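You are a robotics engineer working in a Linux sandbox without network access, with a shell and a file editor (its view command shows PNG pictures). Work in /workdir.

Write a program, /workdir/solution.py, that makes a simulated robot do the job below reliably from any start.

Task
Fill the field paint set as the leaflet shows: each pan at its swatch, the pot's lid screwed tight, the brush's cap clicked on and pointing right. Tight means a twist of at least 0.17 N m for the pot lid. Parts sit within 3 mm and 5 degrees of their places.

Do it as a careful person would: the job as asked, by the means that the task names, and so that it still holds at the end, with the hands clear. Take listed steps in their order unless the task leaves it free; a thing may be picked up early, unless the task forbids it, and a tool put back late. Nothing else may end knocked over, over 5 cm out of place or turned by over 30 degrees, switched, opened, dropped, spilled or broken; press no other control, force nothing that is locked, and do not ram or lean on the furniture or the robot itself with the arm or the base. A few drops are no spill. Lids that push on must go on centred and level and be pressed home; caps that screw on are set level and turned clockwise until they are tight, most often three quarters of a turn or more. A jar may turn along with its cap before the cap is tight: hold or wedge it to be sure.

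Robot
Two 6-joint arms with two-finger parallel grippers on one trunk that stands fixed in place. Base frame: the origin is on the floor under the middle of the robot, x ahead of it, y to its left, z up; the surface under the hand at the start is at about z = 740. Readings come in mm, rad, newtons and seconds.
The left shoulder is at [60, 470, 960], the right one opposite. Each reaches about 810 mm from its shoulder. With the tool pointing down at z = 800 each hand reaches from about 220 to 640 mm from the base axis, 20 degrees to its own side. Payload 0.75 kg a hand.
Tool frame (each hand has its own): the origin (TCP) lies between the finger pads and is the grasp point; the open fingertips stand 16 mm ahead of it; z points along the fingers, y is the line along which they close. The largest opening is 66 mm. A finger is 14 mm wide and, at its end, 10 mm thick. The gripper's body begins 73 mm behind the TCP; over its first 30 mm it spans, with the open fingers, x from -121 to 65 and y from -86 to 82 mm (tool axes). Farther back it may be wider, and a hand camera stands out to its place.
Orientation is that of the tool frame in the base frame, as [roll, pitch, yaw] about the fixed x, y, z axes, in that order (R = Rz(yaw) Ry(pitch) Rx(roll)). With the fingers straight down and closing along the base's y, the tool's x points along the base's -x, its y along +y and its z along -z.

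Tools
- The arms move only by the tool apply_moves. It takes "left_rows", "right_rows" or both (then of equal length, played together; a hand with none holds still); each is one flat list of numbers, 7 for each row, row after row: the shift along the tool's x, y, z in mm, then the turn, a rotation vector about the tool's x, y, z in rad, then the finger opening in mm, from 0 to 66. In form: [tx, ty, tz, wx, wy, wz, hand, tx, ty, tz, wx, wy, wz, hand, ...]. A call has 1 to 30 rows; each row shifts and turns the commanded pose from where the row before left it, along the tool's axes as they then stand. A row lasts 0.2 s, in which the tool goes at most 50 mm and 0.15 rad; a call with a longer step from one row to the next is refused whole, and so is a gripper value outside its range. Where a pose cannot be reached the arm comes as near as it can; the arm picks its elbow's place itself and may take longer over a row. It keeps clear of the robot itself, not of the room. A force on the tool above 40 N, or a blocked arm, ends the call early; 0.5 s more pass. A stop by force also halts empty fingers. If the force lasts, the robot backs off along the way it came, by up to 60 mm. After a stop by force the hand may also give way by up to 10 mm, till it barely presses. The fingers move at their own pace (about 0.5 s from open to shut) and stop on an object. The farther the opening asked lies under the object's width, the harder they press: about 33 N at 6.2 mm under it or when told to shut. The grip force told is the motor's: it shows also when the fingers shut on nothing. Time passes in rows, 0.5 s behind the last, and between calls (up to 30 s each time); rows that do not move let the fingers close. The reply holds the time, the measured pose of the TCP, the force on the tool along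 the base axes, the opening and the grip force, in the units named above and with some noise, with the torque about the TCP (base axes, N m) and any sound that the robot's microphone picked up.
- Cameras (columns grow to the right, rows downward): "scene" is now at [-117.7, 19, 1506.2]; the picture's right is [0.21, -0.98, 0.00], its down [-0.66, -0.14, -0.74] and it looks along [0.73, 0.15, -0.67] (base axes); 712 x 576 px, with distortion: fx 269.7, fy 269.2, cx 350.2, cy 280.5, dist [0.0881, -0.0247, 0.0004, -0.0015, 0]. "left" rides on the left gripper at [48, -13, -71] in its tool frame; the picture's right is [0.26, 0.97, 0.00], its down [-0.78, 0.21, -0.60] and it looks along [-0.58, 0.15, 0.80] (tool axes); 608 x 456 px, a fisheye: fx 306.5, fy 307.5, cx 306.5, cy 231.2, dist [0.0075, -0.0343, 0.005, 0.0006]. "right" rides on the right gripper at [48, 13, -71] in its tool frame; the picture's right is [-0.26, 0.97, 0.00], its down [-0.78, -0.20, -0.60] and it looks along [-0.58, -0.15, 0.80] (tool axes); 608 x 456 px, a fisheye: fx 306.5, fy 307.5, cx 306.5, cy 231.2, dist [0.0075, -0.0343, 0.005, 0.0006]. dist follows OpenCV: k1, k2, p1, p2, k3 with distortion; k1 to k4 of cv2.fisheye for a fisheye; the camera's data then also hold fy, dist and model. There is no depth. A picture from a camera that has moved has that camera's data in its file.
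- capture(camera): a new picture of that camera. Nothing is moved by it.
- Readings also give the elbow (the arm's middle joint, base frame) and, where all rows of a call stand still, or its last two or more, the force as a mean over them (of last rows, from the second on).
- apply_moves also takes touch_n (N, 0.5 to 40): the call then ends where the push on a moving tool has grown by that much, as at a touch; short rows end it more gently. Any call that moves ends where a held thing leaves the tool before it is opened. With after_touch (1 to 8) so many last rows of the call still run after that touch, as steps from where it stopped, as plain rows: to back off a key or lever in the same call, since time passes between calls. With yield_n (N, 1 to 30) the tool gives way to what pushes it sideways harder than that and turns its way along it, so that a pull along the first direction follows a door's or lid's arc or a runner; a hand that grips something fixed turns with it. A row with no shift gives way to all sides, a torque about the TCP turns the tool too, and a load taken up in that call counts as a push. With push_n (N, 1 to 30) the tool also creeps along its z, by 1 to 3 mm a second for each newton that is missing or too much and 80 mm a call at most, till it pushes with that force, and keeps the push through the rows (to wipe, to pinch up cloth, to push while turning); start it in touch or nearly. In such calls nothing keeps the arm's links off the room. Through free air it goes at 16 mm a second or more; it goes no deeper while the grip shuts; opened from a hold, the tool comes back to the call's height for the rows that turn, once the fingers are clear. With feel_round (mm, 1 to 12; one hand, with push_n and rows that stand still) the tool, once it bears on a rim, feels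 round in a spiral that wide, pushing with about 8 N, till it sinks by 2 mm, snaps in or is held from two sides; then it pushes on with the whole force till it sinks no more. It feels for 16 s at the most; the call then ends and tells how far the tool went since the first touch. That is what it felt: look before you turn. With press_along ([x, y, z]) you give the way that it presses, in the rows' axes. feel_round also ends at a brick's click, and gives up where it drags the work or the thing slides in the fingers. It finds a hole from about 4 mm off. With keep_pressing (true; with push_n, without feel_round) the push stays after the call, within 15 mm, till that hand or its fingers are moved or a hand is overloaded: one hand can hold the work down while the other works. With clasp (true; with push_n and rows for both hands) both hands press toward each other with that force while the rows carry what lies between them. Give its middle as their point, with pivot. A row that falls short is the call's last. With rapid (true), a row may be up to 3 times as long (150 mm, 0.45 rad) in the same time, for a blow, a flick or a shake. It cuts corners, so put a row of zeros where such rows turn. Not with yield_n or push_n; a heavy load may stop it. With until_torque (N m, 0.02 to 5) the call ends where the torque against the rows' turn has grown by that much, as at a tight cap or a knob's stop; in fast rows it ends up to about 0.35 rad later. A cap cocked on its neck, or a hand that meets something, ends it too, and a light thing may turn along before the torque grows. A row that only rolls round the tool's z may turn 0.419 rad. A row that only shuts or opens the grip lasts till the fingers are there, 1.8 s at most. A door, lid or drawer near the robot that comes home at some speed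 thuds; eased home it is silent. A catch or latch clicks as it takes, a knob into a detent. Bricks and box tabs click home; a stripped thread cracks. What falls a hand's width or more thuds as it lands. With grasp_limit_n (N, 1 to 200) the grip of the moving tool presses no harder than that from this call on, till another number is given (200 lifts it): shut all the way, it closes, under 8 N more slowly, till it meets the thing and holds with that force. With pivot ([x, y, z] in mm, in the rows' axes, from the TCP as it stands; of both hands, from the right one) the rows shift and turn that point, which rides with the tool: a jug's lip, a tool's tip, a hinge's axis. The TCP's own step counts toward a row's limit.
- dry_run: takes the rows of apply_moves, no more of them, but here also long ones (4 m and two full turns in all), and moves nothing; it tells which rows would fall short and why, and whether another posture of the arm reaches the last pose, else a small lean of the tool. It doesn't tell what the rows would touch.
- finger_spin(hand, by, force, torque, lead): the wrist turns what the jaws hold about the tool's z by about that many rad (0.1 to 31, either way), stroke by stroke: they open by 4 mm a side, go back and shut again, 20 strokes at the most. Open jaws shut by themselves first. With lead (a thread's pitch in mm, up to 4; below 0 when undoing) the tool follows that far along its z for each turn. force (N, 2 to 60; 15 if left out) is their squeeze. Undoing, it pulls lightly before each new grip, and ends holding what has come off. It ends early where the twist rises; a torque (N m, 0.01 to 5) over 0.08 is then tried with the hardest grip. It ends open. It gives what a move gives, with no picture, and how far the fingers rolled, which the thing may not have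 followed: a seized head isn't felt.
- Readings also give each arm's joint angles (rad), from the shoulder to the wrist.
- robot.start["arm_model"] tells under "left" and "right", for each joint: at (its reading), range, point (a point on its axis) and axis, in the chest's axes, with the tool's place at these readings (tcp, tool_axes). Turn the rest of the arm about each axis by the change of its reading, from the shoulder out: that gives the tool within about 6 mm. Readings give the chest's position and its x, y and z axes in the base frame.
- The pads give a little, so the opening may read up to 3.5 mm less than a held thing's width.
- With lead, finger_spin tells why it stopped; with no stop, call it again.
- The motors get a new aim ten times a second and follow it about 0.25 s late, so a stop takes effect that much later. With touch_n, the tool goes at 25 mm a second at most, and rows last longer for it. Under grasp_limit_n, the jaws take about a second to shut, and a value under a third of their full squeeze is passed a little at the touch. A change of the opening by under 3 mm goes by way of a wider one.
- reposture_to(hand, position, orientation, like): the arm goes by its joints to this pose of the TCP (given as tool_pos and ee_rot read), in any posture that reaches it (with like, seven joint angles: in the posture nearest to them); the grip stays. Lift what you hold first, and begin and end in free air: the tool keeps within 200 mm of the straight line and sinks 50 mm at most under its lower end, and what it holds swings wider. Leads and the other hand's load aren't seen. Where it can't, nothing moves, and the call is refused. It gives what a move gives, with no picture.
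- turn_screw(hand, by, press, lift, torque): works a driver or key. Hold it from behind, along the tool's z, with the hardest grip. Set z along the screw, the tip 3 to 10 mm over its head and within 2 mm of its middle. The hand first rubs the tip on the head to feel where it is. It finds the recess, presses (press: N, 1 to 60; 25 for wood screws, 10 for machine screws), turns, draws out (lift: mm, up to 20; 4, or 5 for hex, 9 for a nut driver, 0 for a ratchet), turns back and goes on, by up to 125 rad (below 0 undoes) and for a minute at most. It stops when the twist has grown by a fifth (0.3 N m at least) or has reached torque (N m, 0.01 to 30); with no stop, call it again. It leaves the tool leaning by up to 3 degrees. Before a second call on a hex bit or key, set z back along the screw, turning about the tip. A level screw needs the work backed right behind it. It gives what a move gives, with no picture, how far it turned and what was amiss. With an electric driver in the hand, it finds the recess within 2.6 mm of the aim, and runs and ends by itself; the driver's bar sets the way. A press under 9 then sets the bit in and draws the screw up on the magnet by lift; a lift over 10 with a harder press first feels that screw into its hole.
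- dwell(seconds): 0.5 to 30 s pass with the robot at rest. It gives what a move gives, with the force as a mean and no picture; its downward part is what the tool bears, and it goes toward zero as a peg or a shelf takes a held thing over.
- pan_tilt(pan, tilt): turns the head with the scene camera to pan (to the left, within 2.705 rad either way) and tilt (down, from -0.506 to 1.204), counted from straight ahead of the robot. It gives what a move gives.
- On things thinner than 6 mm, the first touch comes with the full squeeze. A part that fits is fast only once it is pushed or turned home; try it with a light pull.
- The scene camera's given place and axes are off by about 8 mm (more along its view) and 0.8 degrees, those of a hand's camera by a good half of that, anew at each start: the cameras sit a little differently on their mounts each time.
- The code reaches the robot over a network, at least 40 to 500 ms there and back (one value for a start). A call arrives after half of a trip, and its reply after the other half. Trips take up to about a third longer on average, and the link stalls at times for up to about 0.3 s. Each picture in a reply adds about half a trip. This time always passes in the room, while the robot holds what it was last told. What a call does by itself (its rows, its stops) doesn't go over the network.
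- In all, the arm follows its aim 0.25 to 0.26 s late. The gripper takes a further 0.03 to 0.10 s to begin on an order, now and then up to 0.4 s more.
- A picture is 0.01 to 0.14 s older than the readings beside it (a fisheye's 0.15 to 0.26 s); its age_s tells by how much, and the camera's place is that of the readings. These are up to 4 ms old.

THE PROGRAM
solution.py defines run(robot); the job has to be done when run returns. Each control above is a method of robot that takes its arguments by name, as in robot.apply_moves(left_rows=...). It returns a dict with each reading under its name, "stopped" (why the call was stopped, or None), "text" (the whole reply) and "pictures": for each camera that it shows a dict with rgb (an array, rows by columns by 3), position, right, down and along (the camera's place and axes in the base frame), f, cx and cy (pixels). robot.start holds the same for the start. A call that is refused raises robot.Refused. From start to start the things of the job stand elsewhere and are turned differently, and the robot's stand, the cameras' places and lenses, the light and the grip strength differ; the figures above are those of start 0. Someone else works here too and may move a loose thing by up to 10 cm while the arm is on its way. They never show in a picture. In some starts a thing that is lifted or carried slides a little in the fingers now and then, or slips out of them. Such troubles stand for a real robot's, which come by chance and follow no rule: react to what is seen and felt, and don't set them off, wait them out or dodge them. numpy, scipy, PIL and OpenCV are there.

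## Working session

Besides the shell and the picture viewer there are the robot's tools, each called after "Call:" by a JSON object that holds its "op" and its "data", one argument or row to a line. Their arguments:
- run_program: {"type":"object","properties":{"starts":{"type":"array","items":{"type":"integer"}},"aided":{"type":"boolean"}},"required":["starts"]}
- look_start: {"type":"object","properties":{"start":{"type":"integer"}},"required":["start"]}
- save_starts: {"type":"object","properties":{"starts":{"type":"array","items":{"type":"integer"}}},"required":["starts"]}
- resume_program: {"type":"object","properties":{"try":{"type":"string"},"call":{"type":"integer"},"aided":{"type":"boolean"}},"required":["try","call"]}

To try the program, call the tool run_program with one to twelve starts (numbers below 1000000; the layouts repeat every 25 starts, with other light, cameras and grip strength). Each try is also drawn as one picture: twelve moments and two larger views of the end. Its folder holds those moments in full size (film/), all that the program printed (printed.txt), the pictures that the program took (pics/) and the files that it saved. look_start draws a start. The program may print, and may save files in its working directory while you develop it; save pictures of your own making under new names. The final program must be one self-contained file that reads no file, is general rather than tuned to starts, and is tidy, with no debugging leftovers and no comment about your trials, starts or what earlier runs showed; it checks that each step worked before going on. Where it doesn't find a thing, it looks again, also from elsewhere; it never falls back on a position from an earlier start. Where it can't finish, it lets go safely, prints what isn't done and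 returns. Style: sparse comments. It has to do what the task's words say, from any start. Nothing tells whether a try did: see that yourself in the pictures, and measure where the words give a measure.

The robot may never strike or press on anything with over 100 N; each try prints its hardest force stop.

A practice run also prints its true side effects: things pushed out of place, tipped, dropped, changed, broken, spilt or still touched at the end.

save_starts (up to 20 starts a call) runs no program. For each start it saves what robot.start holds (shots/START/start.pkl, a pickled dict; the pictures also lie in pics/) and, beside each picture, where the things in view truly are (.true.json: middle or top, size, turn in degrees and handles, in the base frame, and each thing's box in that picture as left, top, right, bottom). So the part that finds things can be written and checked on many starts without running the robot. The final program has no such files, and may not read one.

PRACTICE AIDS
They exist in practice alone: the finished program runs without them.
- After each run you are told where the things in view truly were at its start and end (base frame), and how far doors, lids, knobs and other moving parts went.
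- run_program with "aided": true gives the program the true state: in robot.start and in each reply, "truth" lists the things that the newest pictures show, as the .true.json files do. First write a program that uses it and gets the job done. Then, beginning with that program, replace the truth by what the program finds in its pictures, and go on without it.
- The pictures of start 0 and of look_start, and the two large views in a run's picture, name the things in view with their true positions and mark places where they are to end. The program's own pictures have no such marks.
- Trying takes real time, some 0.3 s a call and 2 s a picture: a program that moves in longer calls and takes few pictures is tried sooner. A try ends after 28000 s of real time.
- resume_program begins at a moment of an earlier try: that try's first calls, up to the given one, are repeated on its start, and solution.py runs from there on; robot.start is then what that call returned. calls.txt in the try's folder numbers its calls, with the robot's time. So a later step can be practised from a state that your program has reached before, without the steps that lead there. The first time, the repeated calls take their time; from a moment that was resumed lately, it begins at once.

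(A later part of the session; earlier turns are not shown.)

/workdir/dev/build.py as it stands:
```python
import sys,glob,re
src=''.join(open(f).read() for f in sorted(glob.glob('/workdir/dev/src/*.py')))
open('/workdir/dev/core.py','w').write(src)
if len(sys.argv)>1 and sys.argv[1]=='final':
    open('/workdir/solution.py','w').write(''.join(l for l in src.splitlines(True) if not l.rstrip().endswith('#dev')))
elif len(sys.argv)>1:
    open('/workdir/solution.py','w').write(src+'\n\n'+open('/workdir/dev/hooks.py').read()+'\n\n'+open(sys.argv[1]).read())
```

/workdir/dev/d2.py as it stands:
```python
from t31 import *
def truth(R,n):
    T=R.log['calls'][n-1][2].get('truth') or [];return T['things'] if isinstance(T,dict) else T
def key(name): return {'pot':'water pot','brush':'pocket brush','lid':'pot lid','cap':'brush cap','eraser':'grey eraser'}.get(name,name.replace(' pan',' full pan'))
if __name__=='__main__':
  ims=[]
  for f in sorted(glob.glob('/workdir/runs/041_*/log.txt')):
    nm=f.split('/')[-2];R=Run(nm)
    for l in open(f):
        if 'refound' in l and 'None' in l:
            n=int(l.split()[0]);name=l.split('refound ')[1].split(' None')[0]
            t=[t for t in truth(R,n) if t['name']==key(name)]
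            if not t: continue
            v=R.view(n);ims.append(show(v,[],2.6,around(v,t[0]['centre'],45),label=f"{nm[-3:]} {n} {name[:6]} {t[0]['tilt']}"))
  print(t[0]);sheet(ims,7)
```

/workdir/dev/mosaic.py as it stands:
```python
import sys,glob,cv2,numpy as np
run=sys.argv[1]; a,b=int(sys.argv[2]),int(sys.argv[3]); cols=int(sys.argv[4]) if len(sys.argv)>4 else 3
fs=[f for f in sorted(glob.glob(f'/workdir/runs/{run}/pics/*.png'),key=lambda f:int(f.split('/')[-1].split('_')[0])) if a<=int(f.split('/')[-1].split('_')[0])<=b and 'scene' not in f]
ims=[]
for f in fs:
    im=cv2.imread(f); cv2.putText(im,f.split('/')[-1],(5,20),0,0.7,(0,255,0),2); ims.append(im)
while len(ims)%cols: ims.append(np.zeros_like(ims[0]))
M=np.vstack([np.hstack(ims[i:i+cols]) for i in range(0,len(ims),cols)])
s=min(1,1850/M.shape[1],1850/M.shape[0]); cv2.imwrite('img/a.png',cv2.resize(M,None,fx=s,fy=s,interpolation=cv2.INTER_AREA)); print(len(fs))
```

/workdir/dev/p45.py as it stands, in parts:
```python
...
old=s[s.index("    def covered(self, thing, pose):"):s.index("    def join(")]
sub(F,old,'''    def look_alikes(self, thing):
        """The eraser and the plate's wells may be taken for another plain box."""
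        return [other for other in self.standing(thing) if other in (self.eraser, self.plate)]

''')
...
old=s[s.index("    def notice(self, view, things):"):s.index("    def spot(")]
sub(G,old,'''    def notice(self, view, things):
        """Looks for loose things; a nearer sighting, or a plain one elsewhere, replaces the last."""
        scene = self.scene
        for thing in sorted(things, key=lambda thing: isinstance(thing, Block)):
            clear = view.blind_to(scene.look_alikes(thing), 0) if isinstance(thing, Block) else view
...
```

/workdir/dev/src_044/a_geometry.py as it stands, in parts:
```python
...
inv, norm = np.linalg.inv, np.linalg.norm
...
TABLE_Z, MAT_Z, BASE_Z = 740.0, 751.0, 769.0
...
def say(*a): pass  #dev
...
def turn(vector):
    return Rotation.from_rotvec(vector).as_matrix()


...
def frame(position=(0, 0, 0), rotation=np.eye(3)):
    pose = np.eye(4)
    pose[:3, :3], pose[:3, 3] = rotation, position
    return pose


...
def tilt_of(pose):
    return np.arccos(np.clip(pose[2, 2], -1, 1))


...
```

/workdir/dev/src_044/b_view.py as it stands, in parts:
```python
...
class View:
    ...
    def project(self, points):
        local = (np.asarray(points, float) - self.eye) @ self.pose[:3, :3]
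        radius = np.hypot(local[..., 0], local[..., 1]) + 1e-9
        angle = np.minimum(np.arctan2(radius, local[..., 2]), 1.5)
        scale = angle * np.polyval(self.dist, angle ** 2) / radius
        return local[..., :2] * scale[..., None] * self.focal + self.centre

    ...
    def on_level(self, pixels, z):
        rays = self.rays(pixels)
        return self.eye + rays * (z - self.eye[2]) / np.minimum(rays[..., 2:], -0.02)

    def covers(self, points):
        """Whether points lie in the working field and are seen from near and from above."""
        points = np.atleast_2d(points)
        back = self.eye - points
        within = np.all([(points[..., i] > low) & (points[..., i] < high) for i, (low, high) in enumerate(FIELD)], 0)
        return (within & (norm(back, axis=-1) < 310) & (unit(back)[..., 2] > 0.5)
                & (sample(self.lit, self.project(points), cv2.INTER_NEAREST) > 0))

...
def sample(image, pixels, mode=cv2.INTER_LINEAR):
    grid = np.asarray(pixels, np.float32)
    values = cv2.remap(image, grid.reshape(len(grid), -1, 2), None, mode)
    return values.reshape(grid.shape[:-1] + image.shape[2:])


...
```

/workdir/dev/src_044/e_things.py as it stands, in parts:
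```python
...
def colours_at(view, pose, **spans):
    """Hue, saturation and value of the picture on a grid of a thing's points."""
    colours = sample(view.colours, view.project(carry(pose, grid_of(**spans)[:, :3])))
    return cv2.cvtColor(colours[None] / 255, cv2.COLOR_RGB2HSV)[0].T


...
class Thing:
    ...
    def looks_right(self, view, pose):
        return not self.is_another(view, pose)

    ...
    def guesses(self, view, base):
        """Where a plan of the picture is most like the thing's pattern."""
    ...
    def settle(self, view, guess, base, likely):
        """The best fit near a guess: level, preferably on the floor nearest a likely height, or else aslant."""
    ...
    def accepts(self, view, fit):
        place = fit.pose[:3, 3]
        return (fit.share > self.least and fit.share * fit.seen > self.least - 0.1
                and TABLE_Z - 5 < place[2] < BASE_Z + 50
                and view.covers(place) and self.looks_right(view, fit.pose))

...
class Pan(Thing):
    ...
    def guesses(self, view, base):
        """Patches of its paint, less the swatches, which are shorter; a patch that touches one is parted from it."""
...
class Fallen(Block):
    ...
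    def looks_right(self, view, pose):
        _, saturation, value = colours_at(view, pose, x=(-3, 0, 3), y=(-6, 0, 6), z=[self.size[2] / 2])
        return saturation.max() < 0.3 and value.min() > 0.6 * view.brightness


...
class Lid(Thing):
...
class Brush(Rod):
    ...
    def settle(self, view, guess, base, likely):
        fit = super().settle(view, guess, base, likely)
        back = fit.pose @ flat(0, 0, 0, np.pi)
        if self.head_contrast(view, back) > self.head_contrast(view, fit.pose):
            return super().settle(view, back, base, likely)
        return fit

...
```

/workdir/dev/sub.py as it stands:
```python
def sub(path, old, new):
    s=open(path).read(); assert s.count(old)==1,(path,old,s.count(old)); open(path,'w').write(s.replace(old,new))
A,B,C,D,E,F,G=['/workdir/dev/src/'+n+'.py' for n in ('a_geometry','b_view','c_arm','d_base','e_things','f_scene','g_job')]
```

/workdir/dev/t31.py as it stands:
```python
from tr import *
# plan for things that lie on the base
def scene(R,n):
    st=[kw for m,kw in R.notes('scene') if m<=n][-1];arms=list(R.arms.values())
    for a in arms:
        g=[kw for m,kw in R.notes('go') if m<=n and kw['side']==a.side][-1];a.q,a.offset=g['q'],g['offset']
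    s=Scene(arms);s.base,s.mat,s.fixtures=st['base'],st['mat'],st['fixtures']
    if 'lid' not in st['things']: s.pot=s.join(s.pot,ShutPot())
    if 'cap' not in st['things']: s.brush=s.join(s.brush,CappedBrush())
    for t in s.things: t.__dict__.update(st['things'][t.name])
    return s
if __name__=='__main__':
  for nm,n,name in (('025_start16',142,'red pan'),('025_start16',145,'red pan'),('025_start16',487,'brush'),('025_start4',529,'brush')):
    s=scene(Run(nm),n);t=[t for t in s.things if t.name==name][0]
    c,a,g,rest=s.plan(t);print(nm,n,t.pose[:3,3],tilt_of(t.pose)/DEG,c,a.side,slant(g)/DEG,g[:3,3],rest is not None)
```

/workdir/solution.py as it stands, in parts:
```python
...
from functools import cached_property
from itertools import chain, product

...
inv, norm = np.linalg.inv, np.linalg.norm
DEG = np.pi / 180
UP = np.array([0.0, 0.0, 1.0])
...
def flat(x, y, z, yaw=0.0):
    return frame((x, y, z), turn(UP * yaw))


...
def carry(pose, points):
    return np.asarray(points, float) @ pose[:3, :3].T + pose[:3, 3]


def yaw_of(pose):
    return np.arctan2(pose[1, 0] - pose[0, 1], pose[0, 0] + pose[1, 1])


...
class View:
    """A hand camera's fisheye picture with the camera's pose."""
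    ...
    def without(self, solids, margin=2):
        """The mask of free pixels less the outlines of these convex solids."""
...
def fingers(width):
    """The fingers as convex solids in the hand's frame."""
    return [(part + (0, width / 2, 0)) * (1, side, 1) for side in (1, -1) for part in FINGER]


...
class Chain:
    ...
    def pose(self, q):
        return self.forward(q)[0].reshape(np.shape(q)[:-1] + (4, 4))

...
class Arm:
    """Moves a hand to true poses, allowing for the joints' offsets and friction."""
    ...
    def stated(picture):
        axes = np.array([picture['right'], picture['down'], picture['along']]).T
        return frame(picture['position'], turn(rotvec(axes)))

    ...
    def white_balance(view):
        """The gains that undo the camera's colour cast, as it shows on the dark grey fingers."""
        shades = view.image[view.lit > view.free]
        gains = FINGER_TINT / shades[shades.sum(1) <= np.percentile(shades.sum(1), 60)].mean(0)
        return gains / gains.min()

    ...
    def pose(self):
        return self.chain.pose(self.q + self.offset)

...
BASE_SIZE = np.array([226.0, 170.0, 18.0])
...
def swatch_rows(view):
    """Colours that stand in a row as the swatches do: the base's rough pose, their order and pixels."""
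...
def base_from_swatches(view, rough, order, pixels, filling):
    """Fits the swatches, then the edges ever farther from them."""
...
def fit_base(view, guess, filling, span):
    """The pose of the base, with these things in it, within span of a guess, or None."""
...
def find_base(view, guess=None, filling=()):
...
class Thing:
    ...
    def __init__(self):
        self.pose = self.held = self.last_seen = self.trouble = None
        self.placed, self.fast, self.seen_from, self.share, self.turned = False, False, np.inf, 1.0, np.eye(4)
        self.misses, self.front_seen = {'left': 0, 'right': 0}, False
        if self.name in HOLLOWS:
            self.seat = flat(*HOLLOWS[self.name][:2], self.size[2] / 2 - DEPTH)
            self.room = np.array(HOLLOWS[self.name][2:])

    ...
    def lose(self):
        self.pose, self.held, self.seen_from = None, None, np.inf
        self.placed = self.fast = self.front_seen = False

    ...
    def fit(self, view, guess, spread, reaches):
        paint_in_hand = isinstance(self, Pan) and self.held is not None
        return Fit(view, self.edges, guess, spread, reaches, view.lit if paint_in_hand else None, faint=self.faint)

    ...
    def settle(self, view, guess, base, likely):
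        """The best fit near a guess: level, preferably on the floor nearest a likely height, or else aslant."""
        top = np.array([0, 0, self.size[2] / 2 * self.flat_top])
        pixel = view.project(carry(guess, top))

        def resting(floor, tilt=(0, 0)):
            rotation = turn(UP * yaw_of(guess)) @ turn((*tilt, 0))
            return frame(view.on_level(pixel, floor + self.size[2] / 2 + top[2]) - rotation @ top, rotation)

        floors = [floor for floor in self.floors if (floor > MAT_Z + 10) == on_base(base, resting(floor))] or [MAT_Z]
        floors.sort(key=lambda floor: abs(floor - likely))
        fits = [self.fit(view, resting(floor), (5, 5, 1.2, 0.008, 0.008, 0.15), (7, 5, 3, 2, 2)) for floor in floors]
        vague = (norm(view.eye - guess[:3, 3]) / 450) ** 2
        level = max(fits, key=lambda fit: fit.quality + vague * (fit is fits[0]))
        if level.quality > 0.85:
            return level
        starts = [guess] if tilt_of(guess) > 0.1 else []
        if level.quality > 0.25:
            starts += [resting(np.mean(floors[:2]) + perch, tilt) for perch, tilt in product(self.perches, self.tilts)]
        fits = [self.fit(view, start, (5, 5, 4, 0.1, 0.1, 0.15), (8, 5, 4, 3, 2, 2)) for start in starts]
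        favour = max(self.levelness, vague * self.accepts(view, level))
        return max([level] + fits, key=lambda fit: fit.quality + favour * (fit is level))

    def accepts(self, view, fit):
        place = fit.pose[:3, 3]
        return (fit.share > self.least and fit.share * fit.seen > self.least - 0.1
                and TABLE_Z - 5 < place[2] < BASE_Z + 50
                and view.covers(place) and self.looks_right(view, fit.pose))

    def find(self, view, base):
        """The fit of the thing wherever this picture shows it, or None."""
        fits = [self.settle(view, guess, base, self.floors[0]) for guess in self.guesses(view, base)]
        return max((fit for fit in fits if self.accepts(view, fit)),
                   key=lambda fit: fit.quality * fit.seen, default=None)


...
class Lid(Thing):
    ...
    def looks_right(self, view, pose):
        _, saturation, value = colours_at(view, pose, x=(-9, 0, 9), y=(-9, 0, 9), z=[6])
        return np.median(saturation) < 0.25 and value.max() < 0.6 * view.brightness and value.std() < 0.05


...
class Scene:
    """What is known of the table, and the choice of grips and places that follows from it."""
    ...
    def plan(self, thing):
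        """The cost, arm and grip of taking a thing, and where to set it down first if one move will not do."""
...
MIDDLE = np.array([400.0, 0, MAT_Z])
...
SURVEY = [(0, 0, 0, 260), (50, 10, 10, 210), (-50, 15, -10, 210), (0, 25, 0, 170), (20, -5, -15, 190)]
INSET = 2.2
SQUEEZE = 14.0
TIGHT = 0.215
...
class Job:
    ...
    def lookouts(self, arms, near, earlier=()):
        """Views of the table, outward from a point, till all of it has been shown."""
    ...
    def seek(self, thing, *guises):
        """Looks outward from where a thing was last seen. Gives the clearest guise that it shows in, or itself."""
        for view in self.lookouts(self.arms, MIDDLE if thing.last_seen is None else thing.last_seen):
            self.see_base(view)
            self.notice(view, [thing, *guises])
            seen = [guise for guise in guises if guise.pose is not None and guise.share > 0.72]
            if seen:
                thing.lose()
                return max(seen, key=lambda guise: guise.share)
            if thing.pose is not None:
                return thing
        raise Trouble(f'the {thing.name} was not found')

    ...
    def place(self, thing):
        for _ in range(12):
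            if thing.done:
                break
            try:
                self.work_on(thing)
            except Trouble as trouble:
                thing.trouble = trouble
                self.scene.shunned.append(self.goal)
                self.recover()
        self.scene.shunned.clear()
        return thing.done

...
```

View /workdir/dev/img/a.png

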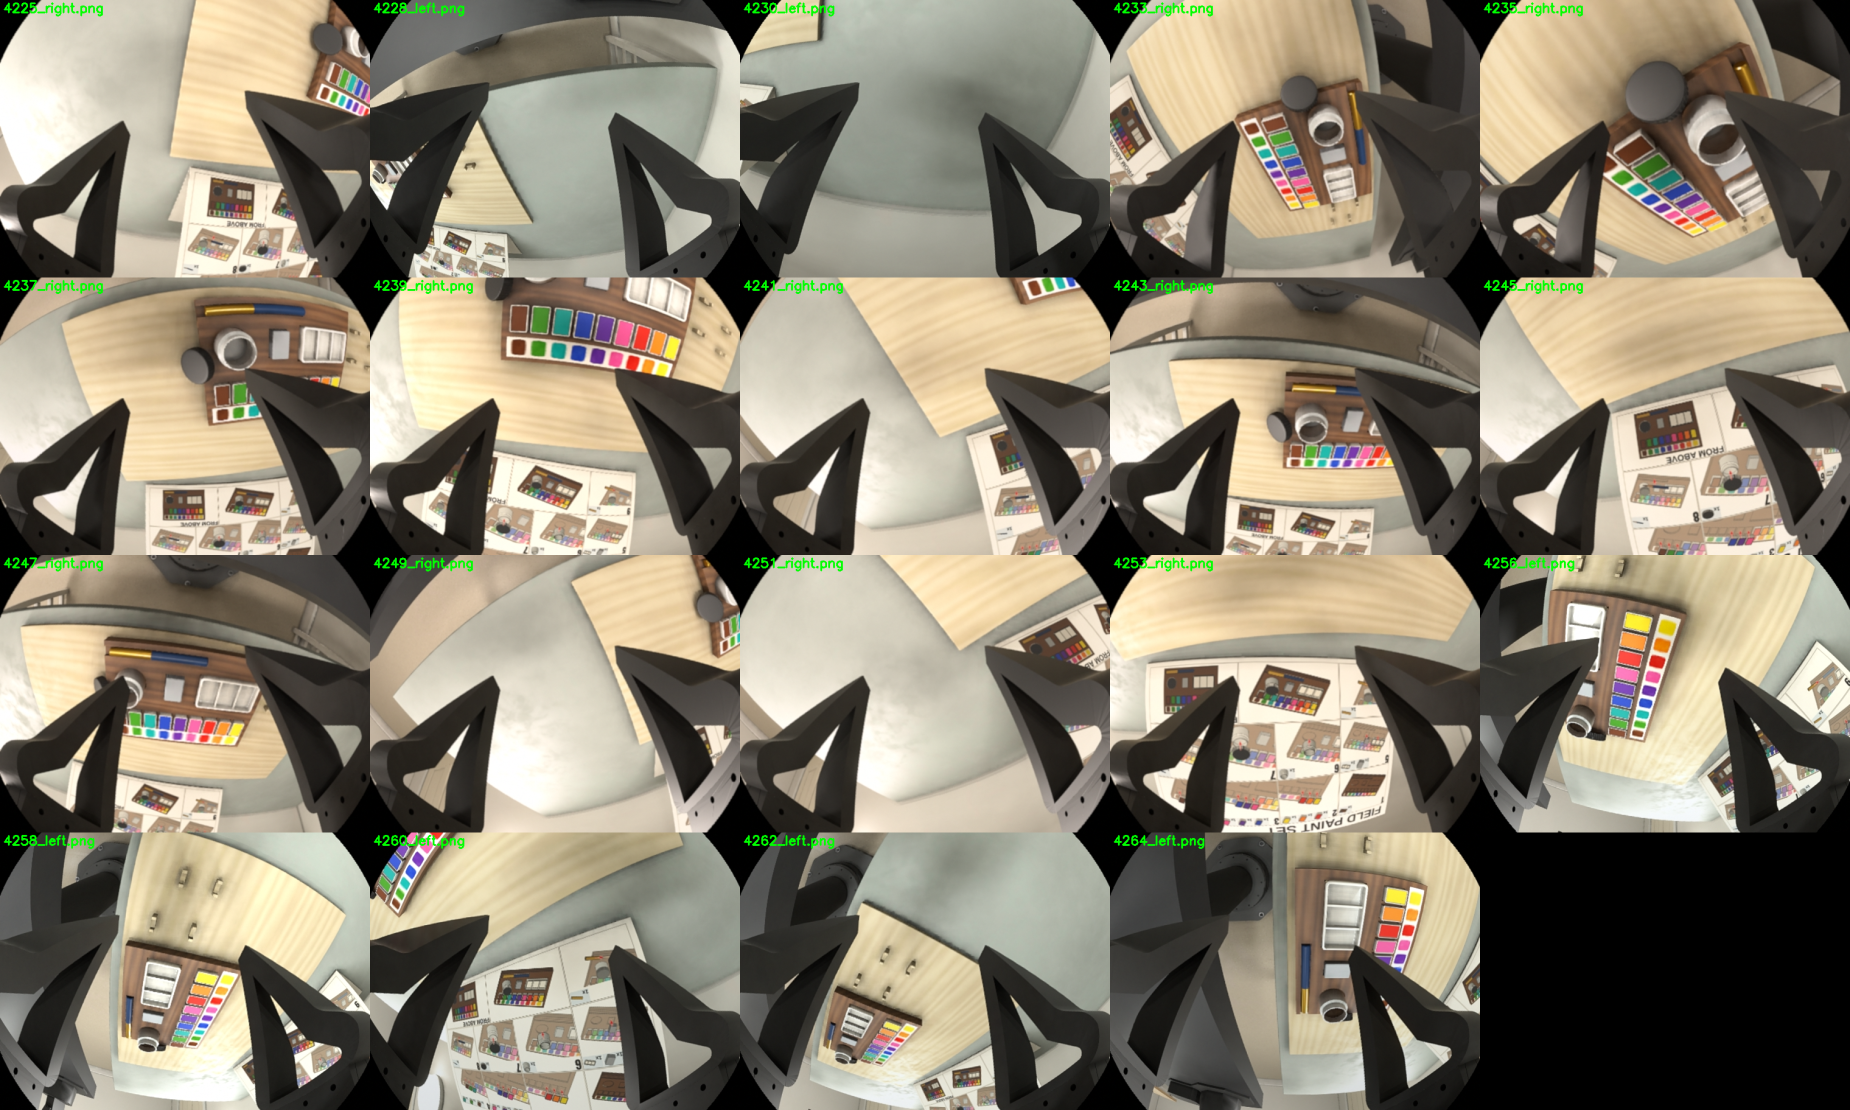

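```bash
cd /workdir/dev; grep -n -A12 -E "^def (show|around|sheet)" *.py | grep -v "^core\|^final" | cut -c1-220 | head -50; ls ../shots | head -50 | tr '\n' ' '
```

```text
draw.py:3:def show(view,fits=(),scale=2,crop=None,free=None,label='',pts=(),gamma=1):
draw.py-4-    im=255*(view.image[:,:,::-1]/255)**gamma
draw.py-5-    f=view.free if free is None else free
draw.py-6-    im=im.astype(np.uint8).copy()
draw.py-7-    x0,y0,x1,y1=crop or (0,0,608,456)
draw.py-8-    x0,y0=max(0,int(x0)),max(0,int(y0));x1,y1=min(608,int(x1)),min(456,int(y1))
draw.py-9-    im=cv2.resize(im[y0:y1,x0:x1],None,fx=scale,fy=scale,interpolation=cv2.INTER_CUBIC)
draw.py-10-    fm=cv2.resize(f[y0:y1,x0:x1],(im.shape[1],im.shape[0]),interpolation=cv2.INTER_NEAREST)
draw.py-11-    cv2.drawContours(im,cv2.findContours(fm,cv2.RETR_LIST,cv2.CHAIN_APPROX_NONE)[0],-1,(255,0,255),1)
draw.py-12-    def dot(u,c,r=1.5): cv2.circle(im,tuple((((u-[x0,y0]+0.5)*scale-0.5)*8).round().astype(int).tolist()),int(r*8),c,-1,cv2.LINE_AA,3)
draw.py-13-    for fit in fits:
draw.py-14-        if fit is None or not hasattr(fit,'edges'): continue
draw.py-15-        for u,g in zip(view.project(carry(fit.pose,fit.edges[:,:3])),fit.good): dot(u,(0,200,0) if g else (0,0,255),1.2)
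--
draw.py:21:def around(view,p,r):
draw.py-22-    u=view.project(np.array(p,float));u=np.clip(u,r,[608-r,456-r]);return (u[0]-r,u[1]-r,u[0]+r,u[1]+r)
draw.py:23:def sheet(ims,cols,out='/workdir/dev/img/a.png'):
draw.py-24-    H=max(i.shape[0] for i in ims);W=max(i.shape[1] for i in ims);S=np.zeros(((len(ims)+cols-1)//cols*H,cols*W,3),np.uint8)
draw.py-25-    for k,i in enumerate(ims): S[k//cols*H:k//cols*H+i.shape[0],k%cols*W:k%cols*W+i.shape[1]]=i
draw.py-26-    cv2.imwrite(out,S)
draw.py-27-np.set_printoptions(precision=2,suppress=True,linewidth=170)
draw.py-28-import pickle,glob
draw.py-29-class Run:
draw.py-30-    def __init__(s,name):
draw.py-31-        s.dir=sorted(glob.glob(f'/workdir/runs/{name}*'))[0];s.log=pickle.load(open(s.dir+'/log.pkl','rb'));s.start=s.log['start']
draw.py-32-        s.arms={h:Arm(s,h) for h in('left','right')}
draw.py-33-        s.views={n-(s.log['calls'][n-1][0]!='capture'):kw for n,k,kw in s.log['notes'] if k=='view'}
draw.py-34-        F=sorted((f for f in glob.glob(s.dir+'/pics/*.png') if not f.split('/')[-1].startswith('000')),key=lambda f:int(f.split('/')[-1].split('_')[0]))
draw.py-35-        s.files=dict(zip([i+1 for i,c in enumerate(s.log['calls']) if c[0]=='capture'],F))
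0 1 10 11 12 13 14 15 16 17 18 19 2 20 21 22 23 24 3 4 5 6 7 8 9 
```

```bash
cd /workdir/dev; export OMP_NUM_THREADS=1 OPENBLAS_NUM_THREADS=1; python3 build.py >/dev/null; cp final_044.py ../solution.py; cat > y5.py <<'E'
from d2 import *
import json,core
D='/workdir/runs/045_start407/pics/'
R=Run('043_start307'); A=R.arms
def scene407():
    s=Scene(list(A.values())); s.base=flat(367,4,769,-88*DEG)
    for t in s.pans+[s.eraser,s.plate,s.pot]: t.pose,t.placed=s.base@t.seat,True
    return s
def load(f):
    side=f.split('_')[1]; pic=json.load(open(D+f+'.json')); pic['rgb']=cv2.imread(D+f+'.png')[:,:,::-1]
    a=A[side]; pose=Arm.stated(pic); v=View(pic,pose); hand=pose@inv(a.stated_mount)
    v.free=v.without([carry(hand,p) for p in fingers(66)],8); g=Arm.white_balance(v)
    s=scene407(); v.colours=np.minimum(v.image*np.float32(g),255)
    fill=[t for t in s.things if t.placed]; fit=find_base(v,s.base,fill)
    if fit is None:
        for row in swatch_rows(v):
            p=base_from_swatches(v,*row,fill); fit=fit_base(v,p,fill,1.5)
            if fit: break
    if fit is None: return None
    v.pose=s.base@inv(fit.pose)@v.pose; v.arm=a
    return v
if __name__=='__main__':
    V={}
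    fs=sorted((f[:-4] for f in os.listdir(D) if f.endswith('png')),key=lambda f:int(f.split('_')[0]))
    for f in fs:
        n=int(f.split('_')[0])
        if 357<n<450 or 4224<n<4244 or n>4270 and n<4345:
            v=load(f)
            if v is not None: v.arm=None; V[f]=v
    print(list(V)); pickle.dump(V,open('v407.pkl','wb'))
E
sed -i '2s/^/import os\n/' y5.py; time timeout 300 python3 y5.py; ls ../runs/045_start407/pics | grep png | sort -n | tail -32 | tr '\n' ' '
```

```text
['358_right', '360_right', '362_right', '364_right', '366_right', '368_right', '373_right', '376_left', '378_left', '382_left', '384_left', '392_right', '396_right', '398_right', '404_right', '407_right', '420_left', '422_left', '424_left', '427_left', '429_left', '431_left', '433_left', '437_left', '446_right', '449_right', '4237_right', '4239_right', '4243_right', '4282_right', '4286_right', '4288_right', '4290_right', '4292_right', '4294_right', '4300_right', '4302_right', '4305_left', '4307_left', '4309_left', '4322_right', '4324_right', '4326_right', '4328_right', '4342_right']
4300_right.png 4302_right.png 4305_left.png 4307_left.png 4309_left.png 4311_left.png 4313_left.png 4315_left.png 4317_left.png 4319_left.png 4322_right.png 4324_right.png 4326_right.png 4328_right.png 4333_right.png 4335_right.png 4342_right.png 4344_right.png 4349_right.png 4351_right.png 4357_right.png 4359_right.png 4371_right.png 4386_right.png 4388_right.png 4395_right.png 4397_right.png 4408_right.png 4417_right.png 4420_left.png 4422_left.png 4424_left.png 
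real	0m49.266s
user	0m47.784s
sys	0m3.448s
```

```bash
cd /workdir/dev; export OMP_NUM_THREADS=1 OPENBLAS_NUM_THREADS=1; cat > y6.py <<'E'
from y5 import *
V=pickle.load(open('v407.pkl','rb')); s=scene407(); lid=s.lid
for f,v in V.items():
    if int(f.split('_')[0])>4335: continue
    if not v.covers(np.array([370,-112,768.]))[0]: continue
    gs=[g for g in lid.guesses(v,s.base) if norm(g[:2,3]-(370,-112))<45]
    if not gs: print(f,'no guess',round(norm(v.eye-(370,-112,768)))); continue
    g=gs[0]; old=lid.settle(v,g,s.base,MAT_Z); top=np.array([0,0,6.]); pixel=v.project(carry(g,top)); out=[]
    for a in np.arange(8)*np.pi/4:
        rot=turn(0.6*np.array([np.cos(a),np.sin(a),0]))
        ft=lid.fit(v,frame(v.on_level(pixel,775)-rot@top,rot),(5,5,4,.1,.1,.15),(8,5,4,3,2,2)); out.append((round(ft.quality,2),round(ft.share,2),round(a/DEG),ft.pose[:3,3].round(),ft.pose[:3,2].round(2)))
    out.sort(key=lambda o:-o[0])
    print(f,round(norm(v.eye-(370,-112,768))),'old %.2f %.2f'%(old.quality,old.share),old.pose[:3,3].round(),round(tilt_of(old.pose)/DEG),bool(lid.accepts(v,old)))
    for o in out[:3]: print('       ',*o)
E
time timeout 300 python3 y6.py; python3 mosaic.py 045_start407 4326 4359 4
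```

```text
358_right no guess 236
360_right no guess 222
362_right no guess 272
366_right 281 old 0.31 0.39 [ 365. -114.  757.] 0 False
        0.5 0.59 45 [ 366. -129.  782.] [ 0.54 -0.37  0.76]
        0.5 0.62 90 [ 367. -130.  785.] [ 0.54 -0.27  0.79]
        0.49 0.56 0 [ 364. -129.  781.] [-0.12 -0.54  0.84]
373_right no guess 251
392_right no guess 270
396_right 251 old 0.32 0.34 [ 364. -113.  757.] 0 False
        0.77 0.87 0 [ 364. -117.  772.] [-0.08 -0.46  0.88]
        0.7 0.85 270 [ 363. -116.  773.] [-0.29 -0.25  0.92]
        0.57 0.68 90 [ 366. -126.  786.] [ 0.55 -0.19  0.82]
398_right 133 old 0.45 0.57 [ 363. -113.  766.] 8 False
        0.72 0.82 0 [ 364. -116.  771.] [ 0.03 -0.71  0.7 ]
        0.51 0.59 90 [ 365. -113.  770.] [ 0.52 -0.1   0.85]
        0.48 0.57 45 [ 364. -113.  769.] [ 0.43 -0.2   0.88]
404_right no guess 228
407_right no guess 222
446_right no guess 142
449_right 229 old 0.56 0.63 [ 367. -111.  757.] 0 False
        0.88 0.95 0 [ 364. -116.  770.] [ 0.01 -0.73  0.69]
        0.85 0.96 45 [ 364. -116.  770.] [ 0.04 -0.71  0.7 ]
        0.69 0.84 225 [ 363. -114.  770.] [-0.43  0.34  0.84]
4237_right no guess 228
4239_right no guess 218
4243_right no guess 271
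4282_right no guess 140
4286_right no guess 226
4290_right no guess 272
4294_right 307 old 0.29 0.37 [ 365. -114.  758.] 0 False
        0.43 0.53 45 [ 366. -130.  780.] [ 0.41 -0.52  0.75]
        0.42 0.52 90 [ 367. -134.  784.] [ 0.56 -0.35  0.75]
        0.41 0.48 315 [ 364. -131.  781.] [-0.34 -0.48  0.81]
4300_right 256 old 0.52 0.61 [362. -69. 768.] 11 False
        0.61 0.72 90 [364. -66. 772.] [0.42 0.01 0.91]
        0.59 0.69 180 [369. -68. 753.] [0.  0.6 0.8]
        0.57 0.63 315 [369. -69. 755.] [-0.43 -0.4   0.81]
4322_right 237 old 0.70 0.85 [ 363. -115.  770.] 9 True
        0.82 0.91 0 [ 363. -116.  771.] [ 0.05 -0.55  0.83]
        0.78 0.94 45 [ 364. -116.  771.] [ 0.34 -0.35  0.87]
        0.66 0.78 90 [ 366. -124.  785.] [ 0.56 -0.1   0.82]
4324_right no guess 138
4326_right 229 old 0.71 0.85 [ 364. -115.  770.] 7 True
        0.72 0.89 315 [ 363. -115.  771.] [-0.36 -0.32  0.88]
        0.69 0.78 0 [ 364. -116.  770.] [ 0.02 -0.61  0.79]
        0.69 0.81 270 [ 363. -116.  771.] [-0.41 -0.2   0.89]
4328_right 126 old 0.08 0.11 [ 363. -116.  757.] 0 False
        0.28 0.39 315 [ 361. -123.  777.] [-0.56 -0.32  0.77]
        0.23 0.35 270 [ 362. -123.  777.] [-0.63 -0.08  0.77]
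        0.13 0.18 135 [ 359. -127.  772.] [0.26 0.49 0.83]
10
real	0m2.579s
user	0m2.205s
sys	0m0.370s
```

View /workdir/dev/img/a.png

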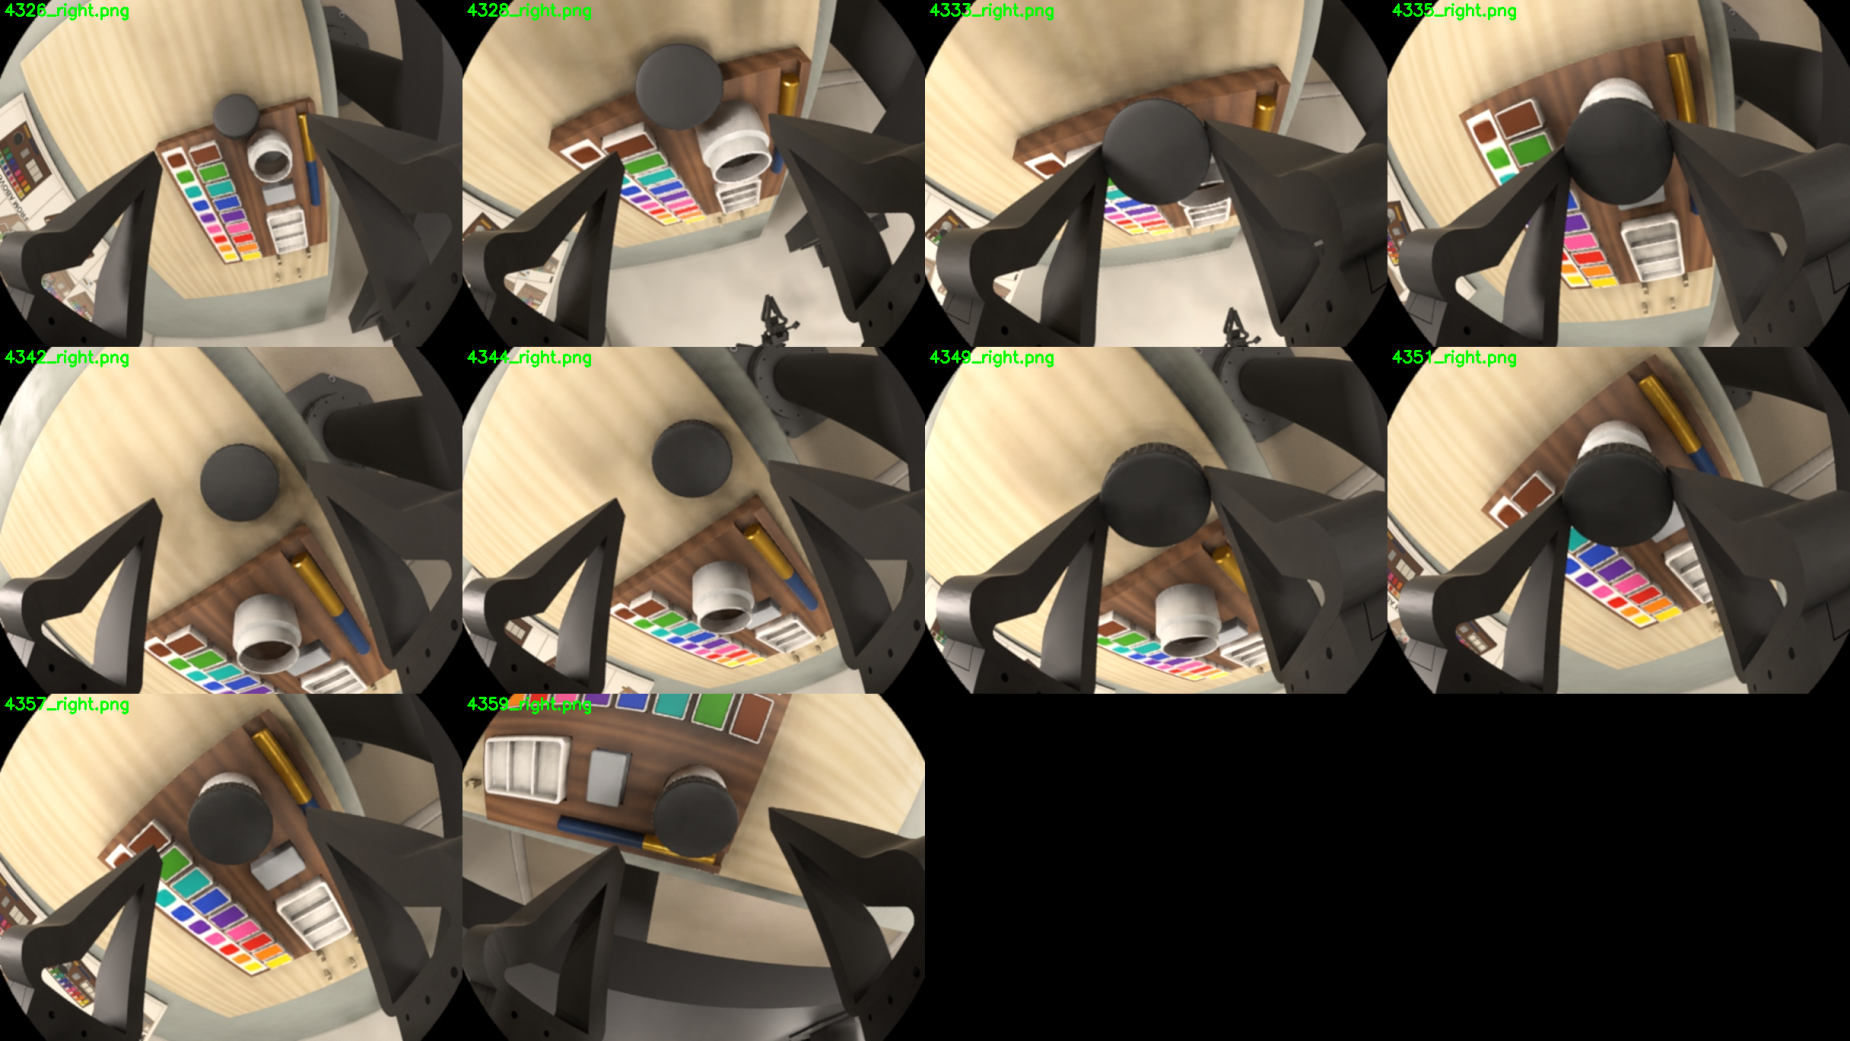

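```bash
cd /workdir/dev; export OMP_NUM_THREADS=1 OPENBLAS_NUM_THREADS=1; cat > y7.py <<'E'
from y5 import *
V=pickle.load(open('v407.pkl','rb')); s=scene407(); lid=s.lid
T=frame((364,-116,770.5),turn((0.8,0,0)))
for f,v in V.items():
    if int(f.split('_')[0])>4330 or not v.covers(T[:3,3])[0]: continue
    vis=sample(v.free,v.project(carry(T,lid.solid)),cv2.INTER_NEAREST).mean()
    if vis<0.8: continue
    lr=Lid.looks_right; Lid.looks_right=lambda *a:True
    gs=list(lid.guesses(v,s.base)); Lid.looks_right=lr
    p=v.on_level(v.project(T[:3,3]),757); d=[norm(g[:2,3]-p[:2]) for g in gs]; k=int(np.argmin(d))
    h,sa,va=colours_at(v,gs[k],x=(-9,0,9),y=(-9,0,9),z=[6]); h2,sa2,va2=colours_at(v,T,x=(-9,0,9),y=(-9,0,9),z=[6])
    ft=lid.fit(v,T,(5,5,4,.1,.1,.15),(8,5,4,3,2,2))
    print(f,'rank',k,'off %.0f'%d[k],'guess: sat %.2f val %.2f std %.3f'%(np.median(sa),va.max()/v.brightness,va.std()),'| true: sat %.2f val %.2f std %.3f'%(np.median(sa2),va2.max()/v.brightness,va2.std()),'fit %.2f %.2f'%(ft.quality,ft.share),ft.pose[:3,3].round(),round(tilt_of(ft.pose)/DEG))
E
time timeout 300 python3 y7.py
```

```text
358_right rank 0 off 5 guess: sat 0.06 val 0.47 std 0.086 | true: sat 0.06 val 0.45 std 0.023 fit 0.94 1.00 [ 364. -116.  770.] 46
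362_right rank 0 off 19 guess: sat 0.06 val 0.62 std 0.165 | true: sat 0.06 val 0.63 std 0.017 fit 0.79 0.90 [ 364. -118.  772.] 49
366_right rank 1 off 4 guess: sat 0.03 val 0.35 std 0.004 | true: sat 0.03 val 0.35 std 0.005 fit 0.60 0.66 [ 364. -118.  772.] 46
373_right rank 1 off 11 guess: sat 0.06 val 0.62 std 0.134 | true: sat 0.06 val 0.63 std 0.014 fit 0.86 0.98 [ 364. -116.  771.] 47
392_right rank 4 off 10 guess: sat 0.09 val 0.66 std 0.194 | true: sat 0.09 val 0.63 std 0.014 fit 0.89 0.99 [ 364. -116.  771.] 47
396_right rank 0 off 9 guess: sat 0.03 val 0.35 std 0.007 | true: sat 0.02 val 0.35 std 0.006 fit 0.72 0.87 [ 363. -117.  772.] 49
398_right rank 1 off 5 guess: sat 0.05 val 0.32 std 0.009 | true: sat 0.06 val 0.31 std 0.008 fit 0.72 0.82 [ 364. -116.  771.] 46
404_right rank 0 off 6 guess: sat 0.04 val 0.46 std 0.107 | true: sat 0.03 val 0.48 std 0.026 fit 0.92 1.00 [ 364. -116.  770.] 46
446_right rank 0 off 7 guess: sat 0.03 val 0.40 std 0.111 | true: sat 0.03 val 0.42 std 0.023 fit 0.68 0.85 [ 364. -116.  772.] 47
449_right rank 0 off 6 guess: sat 0.05 val 0.49 std 0.043 | true: sat 0.05 val 0.51 std 0.026 fit 0.88 0.96 [ 364. -116.  770.] 47
4237_right rank 0 off 6 guess: sat 0.03 val 0.53 std 0.103 | true: sat 0.03 val 0.51 std 0.028 fit 0.92 1.00 [ 363. -117.  770.] 44
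4243_right rank 5 off 8 guess: sat 0.03 val 0.65 std 0.198 | true: sat 0.03 val 0.64 std 0.011 fit 0.88 1.00 [ 366. -117.  768.] 45
4282_right rank 0 off 8 guess: sat 0.03 val 0.44 std 0.126 | true: sat 0.02 val 0.47 std 0.032 fit 0.70 0.85 [ 363. -117.  771.] 45
4286_right rank 0 off 4 guess: sat 0.10 val 0.40 std 0.105 | true: sat 0.09 val 0.40 std 0.011 fit 0.78 0.91 [ 364. -117.  768.] 45
4290_right rank 5 off 8 guess: sat 0.05 val 0.59 std 0.053 | true: sat 0.06 val 0.63 std 0.023 fit 0.84 0.97 [ 363. -118.  772.] 47
4294_right rank 1 off 20 guess: sat 0.04 val 0.49 std 0.061 | true: sat 0.03 val 0.36 std 0.005 fit 0.35 0.36 [ 365. -127.  776.] 45
4300_right rank 0 off 9 guess: sat 0.09 val 0.59 std 0.162 | true: sat 0.09 val 0.60 std 0.018 fit 0.88 1.00 [ 364. -117.  770.] 45
4322_right rank 0 off 7 guess: sat 0.03 val 0.35 std 0.008 | true: sat 0.03 val 0.35 std 0.007 fit 0.81 0.95 [ 363. -117.  772.] 47
4324_right rank 0 off 7 guess: sat 0.02 val 0.40 std 0.102 | true: sat 0.02 val 0.43 std 0.025 fit 0.70 0.88 [ 363. -117.  771.] 44
4326_right rank 1 off 5 guess: sat 0.07 val 0.40 std 0.018 | true: sat 0.07 val 0.40 std 0.019 fit 0.73 0.82 [ 364. -117.  771.] 45
4328_right rank 1 off 14 guess: sat 0.02 val 0.39 std 0.015 | true: sat 0.03 val 0.40 std 0.018 fit 0.70 0.81 [ 364. -116.  771.] 47
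real	0m1.624s
user	0m1.328s
sys	0m0.292s
```

```bash
cd /workdir/dev; export OMP_NUM_THREADS=1 OPENBLAS_NUM_THREADS=1; cat > p52.py <<'E'
from sub import *
sub(A,"from itertools import chain, product","from itertools import chain, islice, product")
sub(E,'''        starts = [guess] if tilt_of(guess) > 0.1 else []
        if level.quality > 0.25:
''','''        starts = self.leanings(view, guess, base, top) + [guess] * int(tilt_of(guess) > 0.1)
        if level.quality > 0.25:
''')
sub(E,'''    def accepts(self, view, fit):
''','''    def leanings(self, view, guess, base, top):
        """The poses, in line of sight with a guess, in which it would lean on the nearest side of the base."""
        place = carry(inv(base), guess[:3, 3])[:2]
        side = (np.abs(place) - BASE_SIZE[:2] / 2).argmax()
        outward, poses = base[:3, side] * np.sign(place[side]), []
        for angle in (25 * DEG, 45 * DEG) * self.flat_top:
            rotation = turn(np.cross(UP, outward) * angle) @ turn(UP * yaw_of(guess))
            height = MAT_Z - ((self.solid - top) @ rotation[2]).min()
            poses.append(frame(view.on_level(view.project(carry(guess, top)), height) - rotation @ top, rotation))
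        return [pose for pose in poses
                if 0 < (pose - base)[:3, 3] @ outward - BASE_SIZE[side] / 2 < self.size.max() / 2]

    def accepts(self, view, fit):
''')
sub(E,'''        return np.median(saturation) < 0.25 and value.max() < 0.6 * view.brightness and value.std() < 0.05
''','''        value = np.sort(value)[:-2]
        return np.median(saturation) < 0.25 and value.max() < 0.65 * view.brightness and value.std() < 0.04
''')
sub(E,"        self.misses, self.front_seen = {'left': 0, 'right': 0}, False\n","        self.misses, self.front_seen, self.searches = {'left': 0, 'right': 0}, False, 0\n")
sub(G,'''        """Looks outward from where a thing was last seen. Gives the clearest guise that it shows in, or itself."""
''','''        """Looks outward from where a thing was last seen, every fourth time over the whole table.

        Gives the clearest guise that it shows in, or itself.
        """
''')
sub(G,'''        for view in self.lookouts(self.arms, MIDDLE if thing.last_seen is None else thing.last_seen):
''','''        thing.searches += 1
        views = self.lookouts(self.arms, MIDDLE if thing.last_seen is None else thing.last_seen)
        for view in islice(views, None if thing.searches % 4 == 1 else 8):
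''')
sub(G,"            if thing.done:\n                break\n            say('=='","            if thing.done or thing.searches > PATIENCE:\n                break\n            say('=='")
sub(G,"INSET = 2.2\n","PATIENCE = 16\nINSET = 2.2\n")
E
python3 p52.py; python3 build.py >/dev/null; cp final_044.py ../solution.py; cat > y8.py <<'E'
from y5 import *
V=pickle.load(open('v407.pkl','rb')); s=scene407(); lid=s.lid
T=frame((364,-116,770.5),turn((0.8,0,0)))
for f,v in V.items():
    if int(f.split('_')[0])>4330: continue
    vis=sample(v.free,v.project(carry(T,lid.solid)),cv2.INTER_NEAREST).mean()*v.covers(T[:3,3])[0]
    lid.lose(); ft=lid.find(v,s.base)
    if vis>0.8 or ft: print(f,round(norm(v.eye-T[:3,3])),'vis %.1f'%vis, ft and (ft.pose[:3,3].round(),round(tilt_of(ft.pose)/DEG),round(float(ft.share),2)))
lid.pose=T; c,a,g,rest=s.plan(lid) if 0 else (0,0,0,0)
E
time timeout 300 python3 y8.py
```

```text
358_right 232 vis 1.0 None
362_right 265 vis 1.0 None
366_right 276 vis 1.0 None
373_right 245 vis 1.0 None
392_right 264 vis 0.9 None
396_right 247 vis 1.0 (array([ 363., -116.,  772.]), 25, 0.87)
398_right 130 vis 1.0 (array([ 364., -116.,  771.]), 46, 0.86)
404_right 224 vis 1.0 (array([362., -55., 741.]), 15, 0.9)
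446_right 138 vis 1.0 None
449_right 224 vis 1.0 None
4237_right 223 vis 1.0 None
4243_right 265 vis 1.0 None
4282_right 136 vis 1.0 None
4286_right 223 vis 1.0 None
4290_right 266 vis 1.0 None
4294_right 302 vis 1.0 None
4300_right 251 vis 1.0 None
4322_right 234 vis 1.0 (array([ 363., -117.,  772.]), 47, 0.94)
4324_right 134 vis 1.0 None
4326_right 224 vis 1.0 (array([ 364., -117.,  771.]), 45, 0.86)
4328_right 121 vis 1.0 None
real	0m3.627s
user	0m3.295s
sys	0m0.337s
```

```bash
cd /workdir/dev; export OMP_NUM_THREADS=1 OPENBLAS_NUM_THREADS=1; cat > y9.py <<'E'
from y5 import *
V=pickle.load(open('v407.pkl','rb')); s=scene407(); lid=s.lid
T=frame((364,-116,770.5),turn((0.8,0,0))); top=np.array([0,0,6.])
for f in ('358_right','373_right','404_right','446_right','449_right','4237_right','4282_right','4286_right','4324_right','4328_right'):
    v=V[f]; lr=Lid.looks_right; Lid.looks_right=lambda *a:True
    gs=list(lid.guesses(v,s.base)); Lid.looks_right=lr
    p=v.on_level(v.project(T[:3,3]),757); d=[norm(g[:2,3]-p[:2]) for g in gs]; g=gs[int(np.argmin(d))]
    va=np.sort(colours_at(v,g,x=(-9,0,9),y=(-9,0,9),z=[6])[2])/v.brightness
    print(f,lid.looks_right(v,g),va.round(2),'px off',(v.project(carry(g,top))-v.project(carry(T,top))).round(),(v.project(carry(g,top))-v.project(T[:3,3])).round())
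    for p in lid.leanings(v,g,s.base,top):
        ft=lid.fit(v,p,(5,5,4,.1,.1,.15),(8,5,4,3,2,2)); print('     start',p[:3,3].round(),round(tilt_of(p)/DEG),'->',ft.pose[:3,3].round(),round(tilt_of(ft.pose)/DEG),'%.2f %.2f'%(ft.quality,ft.share))
E
time timeout 300 python3 y9.py
```

```text
358_right False [0.16 0.39 0.39 0.4  0.42 0.42 0.44 0.45 0.47] px off [10.  2.] [5. 0.]
     start [ 362. -110.  766.] 25 -> [ 366. -116.  767.] 16 0.50 0.56
373_right False [0.13 0.55 0.56 0.59 0.59 0.6  0.61 0.62 0.62] px off [10. -6.] [ 5. -6.]
     start [ 357. -114.  766.] 25 -> [ 353. -109.  770.] 28 0.21 0.25
     start [ 355. -113.  771.] 45 -> [ 355. -117.  778.] 42 0.24 0.29
404_right False [0.13 0.19 0.4  0.4  0.41 0.42 0.44 0.44 0.46] px off [11. -7.] [ 5. -4.]
     start [ 361. -110.  766.] 25 -> [ 364. -116.  769.] 45 0.91 1.00
446_right False [0.1  0.12 0.13 0.32 0.34 0.36 0.37 0.39 0.4 ] px off [  9. -19.] [ 3. -9.]
     start [ 361. -110.  766.] 25 -> [ 364. -113.  769.] 30 0.30 0.37
449_right False [0.33 0.42 0.43 0.45 0.45 0.46 0.47 0.48 0.49] px off [ 9. -2.] [ 5. -3.]
     start [ 360. -112.  766.] 25 -> [ 364. -116.  769.] 46 0.87 0.95
     start [ 359. -112.  771.] 45 -> [ 356. -109.  773.] 45 0.16 0.20
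4237_right False [0.13 0.38 0.41 0.43 0.45 0.46 0.47 0.5  0.53] px off [ 9. -7.] [ 3. -4.]
     start [ 361. -111.  766.] 25 -> [ 364. -116.  769.] 43 0.90 1.00
     start [ 359. -109.  771.] 45 -> [ 363. -117.  770.] 44 0.91 1.00
4282_right False [0.12 0.13 0.13 0.27 0.36 0.39 0.4  0.42 0.44] px off [  7. -22.] [  1. -12.]
     start [ 359. -110.  766.] 25 -> [ 361. -113.  771.] 27 0.25 0.32
4286_right False [0.14 0.16 0.17 0.36 0.37 0.38 0.38 0.39 0.4 ] px off [9. 4.] [2. 1.]
     start [ 363. -112.  766.] 25 -> [ 364. -116.  767.] 36 0.47 0.55
4324_right False [0.12 0.14 0.15 0.33 0.35 0.35 0.38 0.38 0.4 ] px off [  7. -20.] [  0. -11.]
     start [ 360. -110.  766.] 25 -> [ 361. -113.  771.] 26 0.29 0.37
4328_right True [0.33 0.33 0.33 0.33 0.35 0.35 0.35 0.37 0.39] px off [  4. -16.] [  3. -17.]
     start [ 361. -122.  766.] 25 -> [ 360. -124.  768.] 25 0.04 0.05
     start [ 361. -123.  771.] 45 -> [ 362. -123.  776.] 51 0.34 0.42
real	0m1.356s
user	0m1.038s
sys	0m0.316s
```

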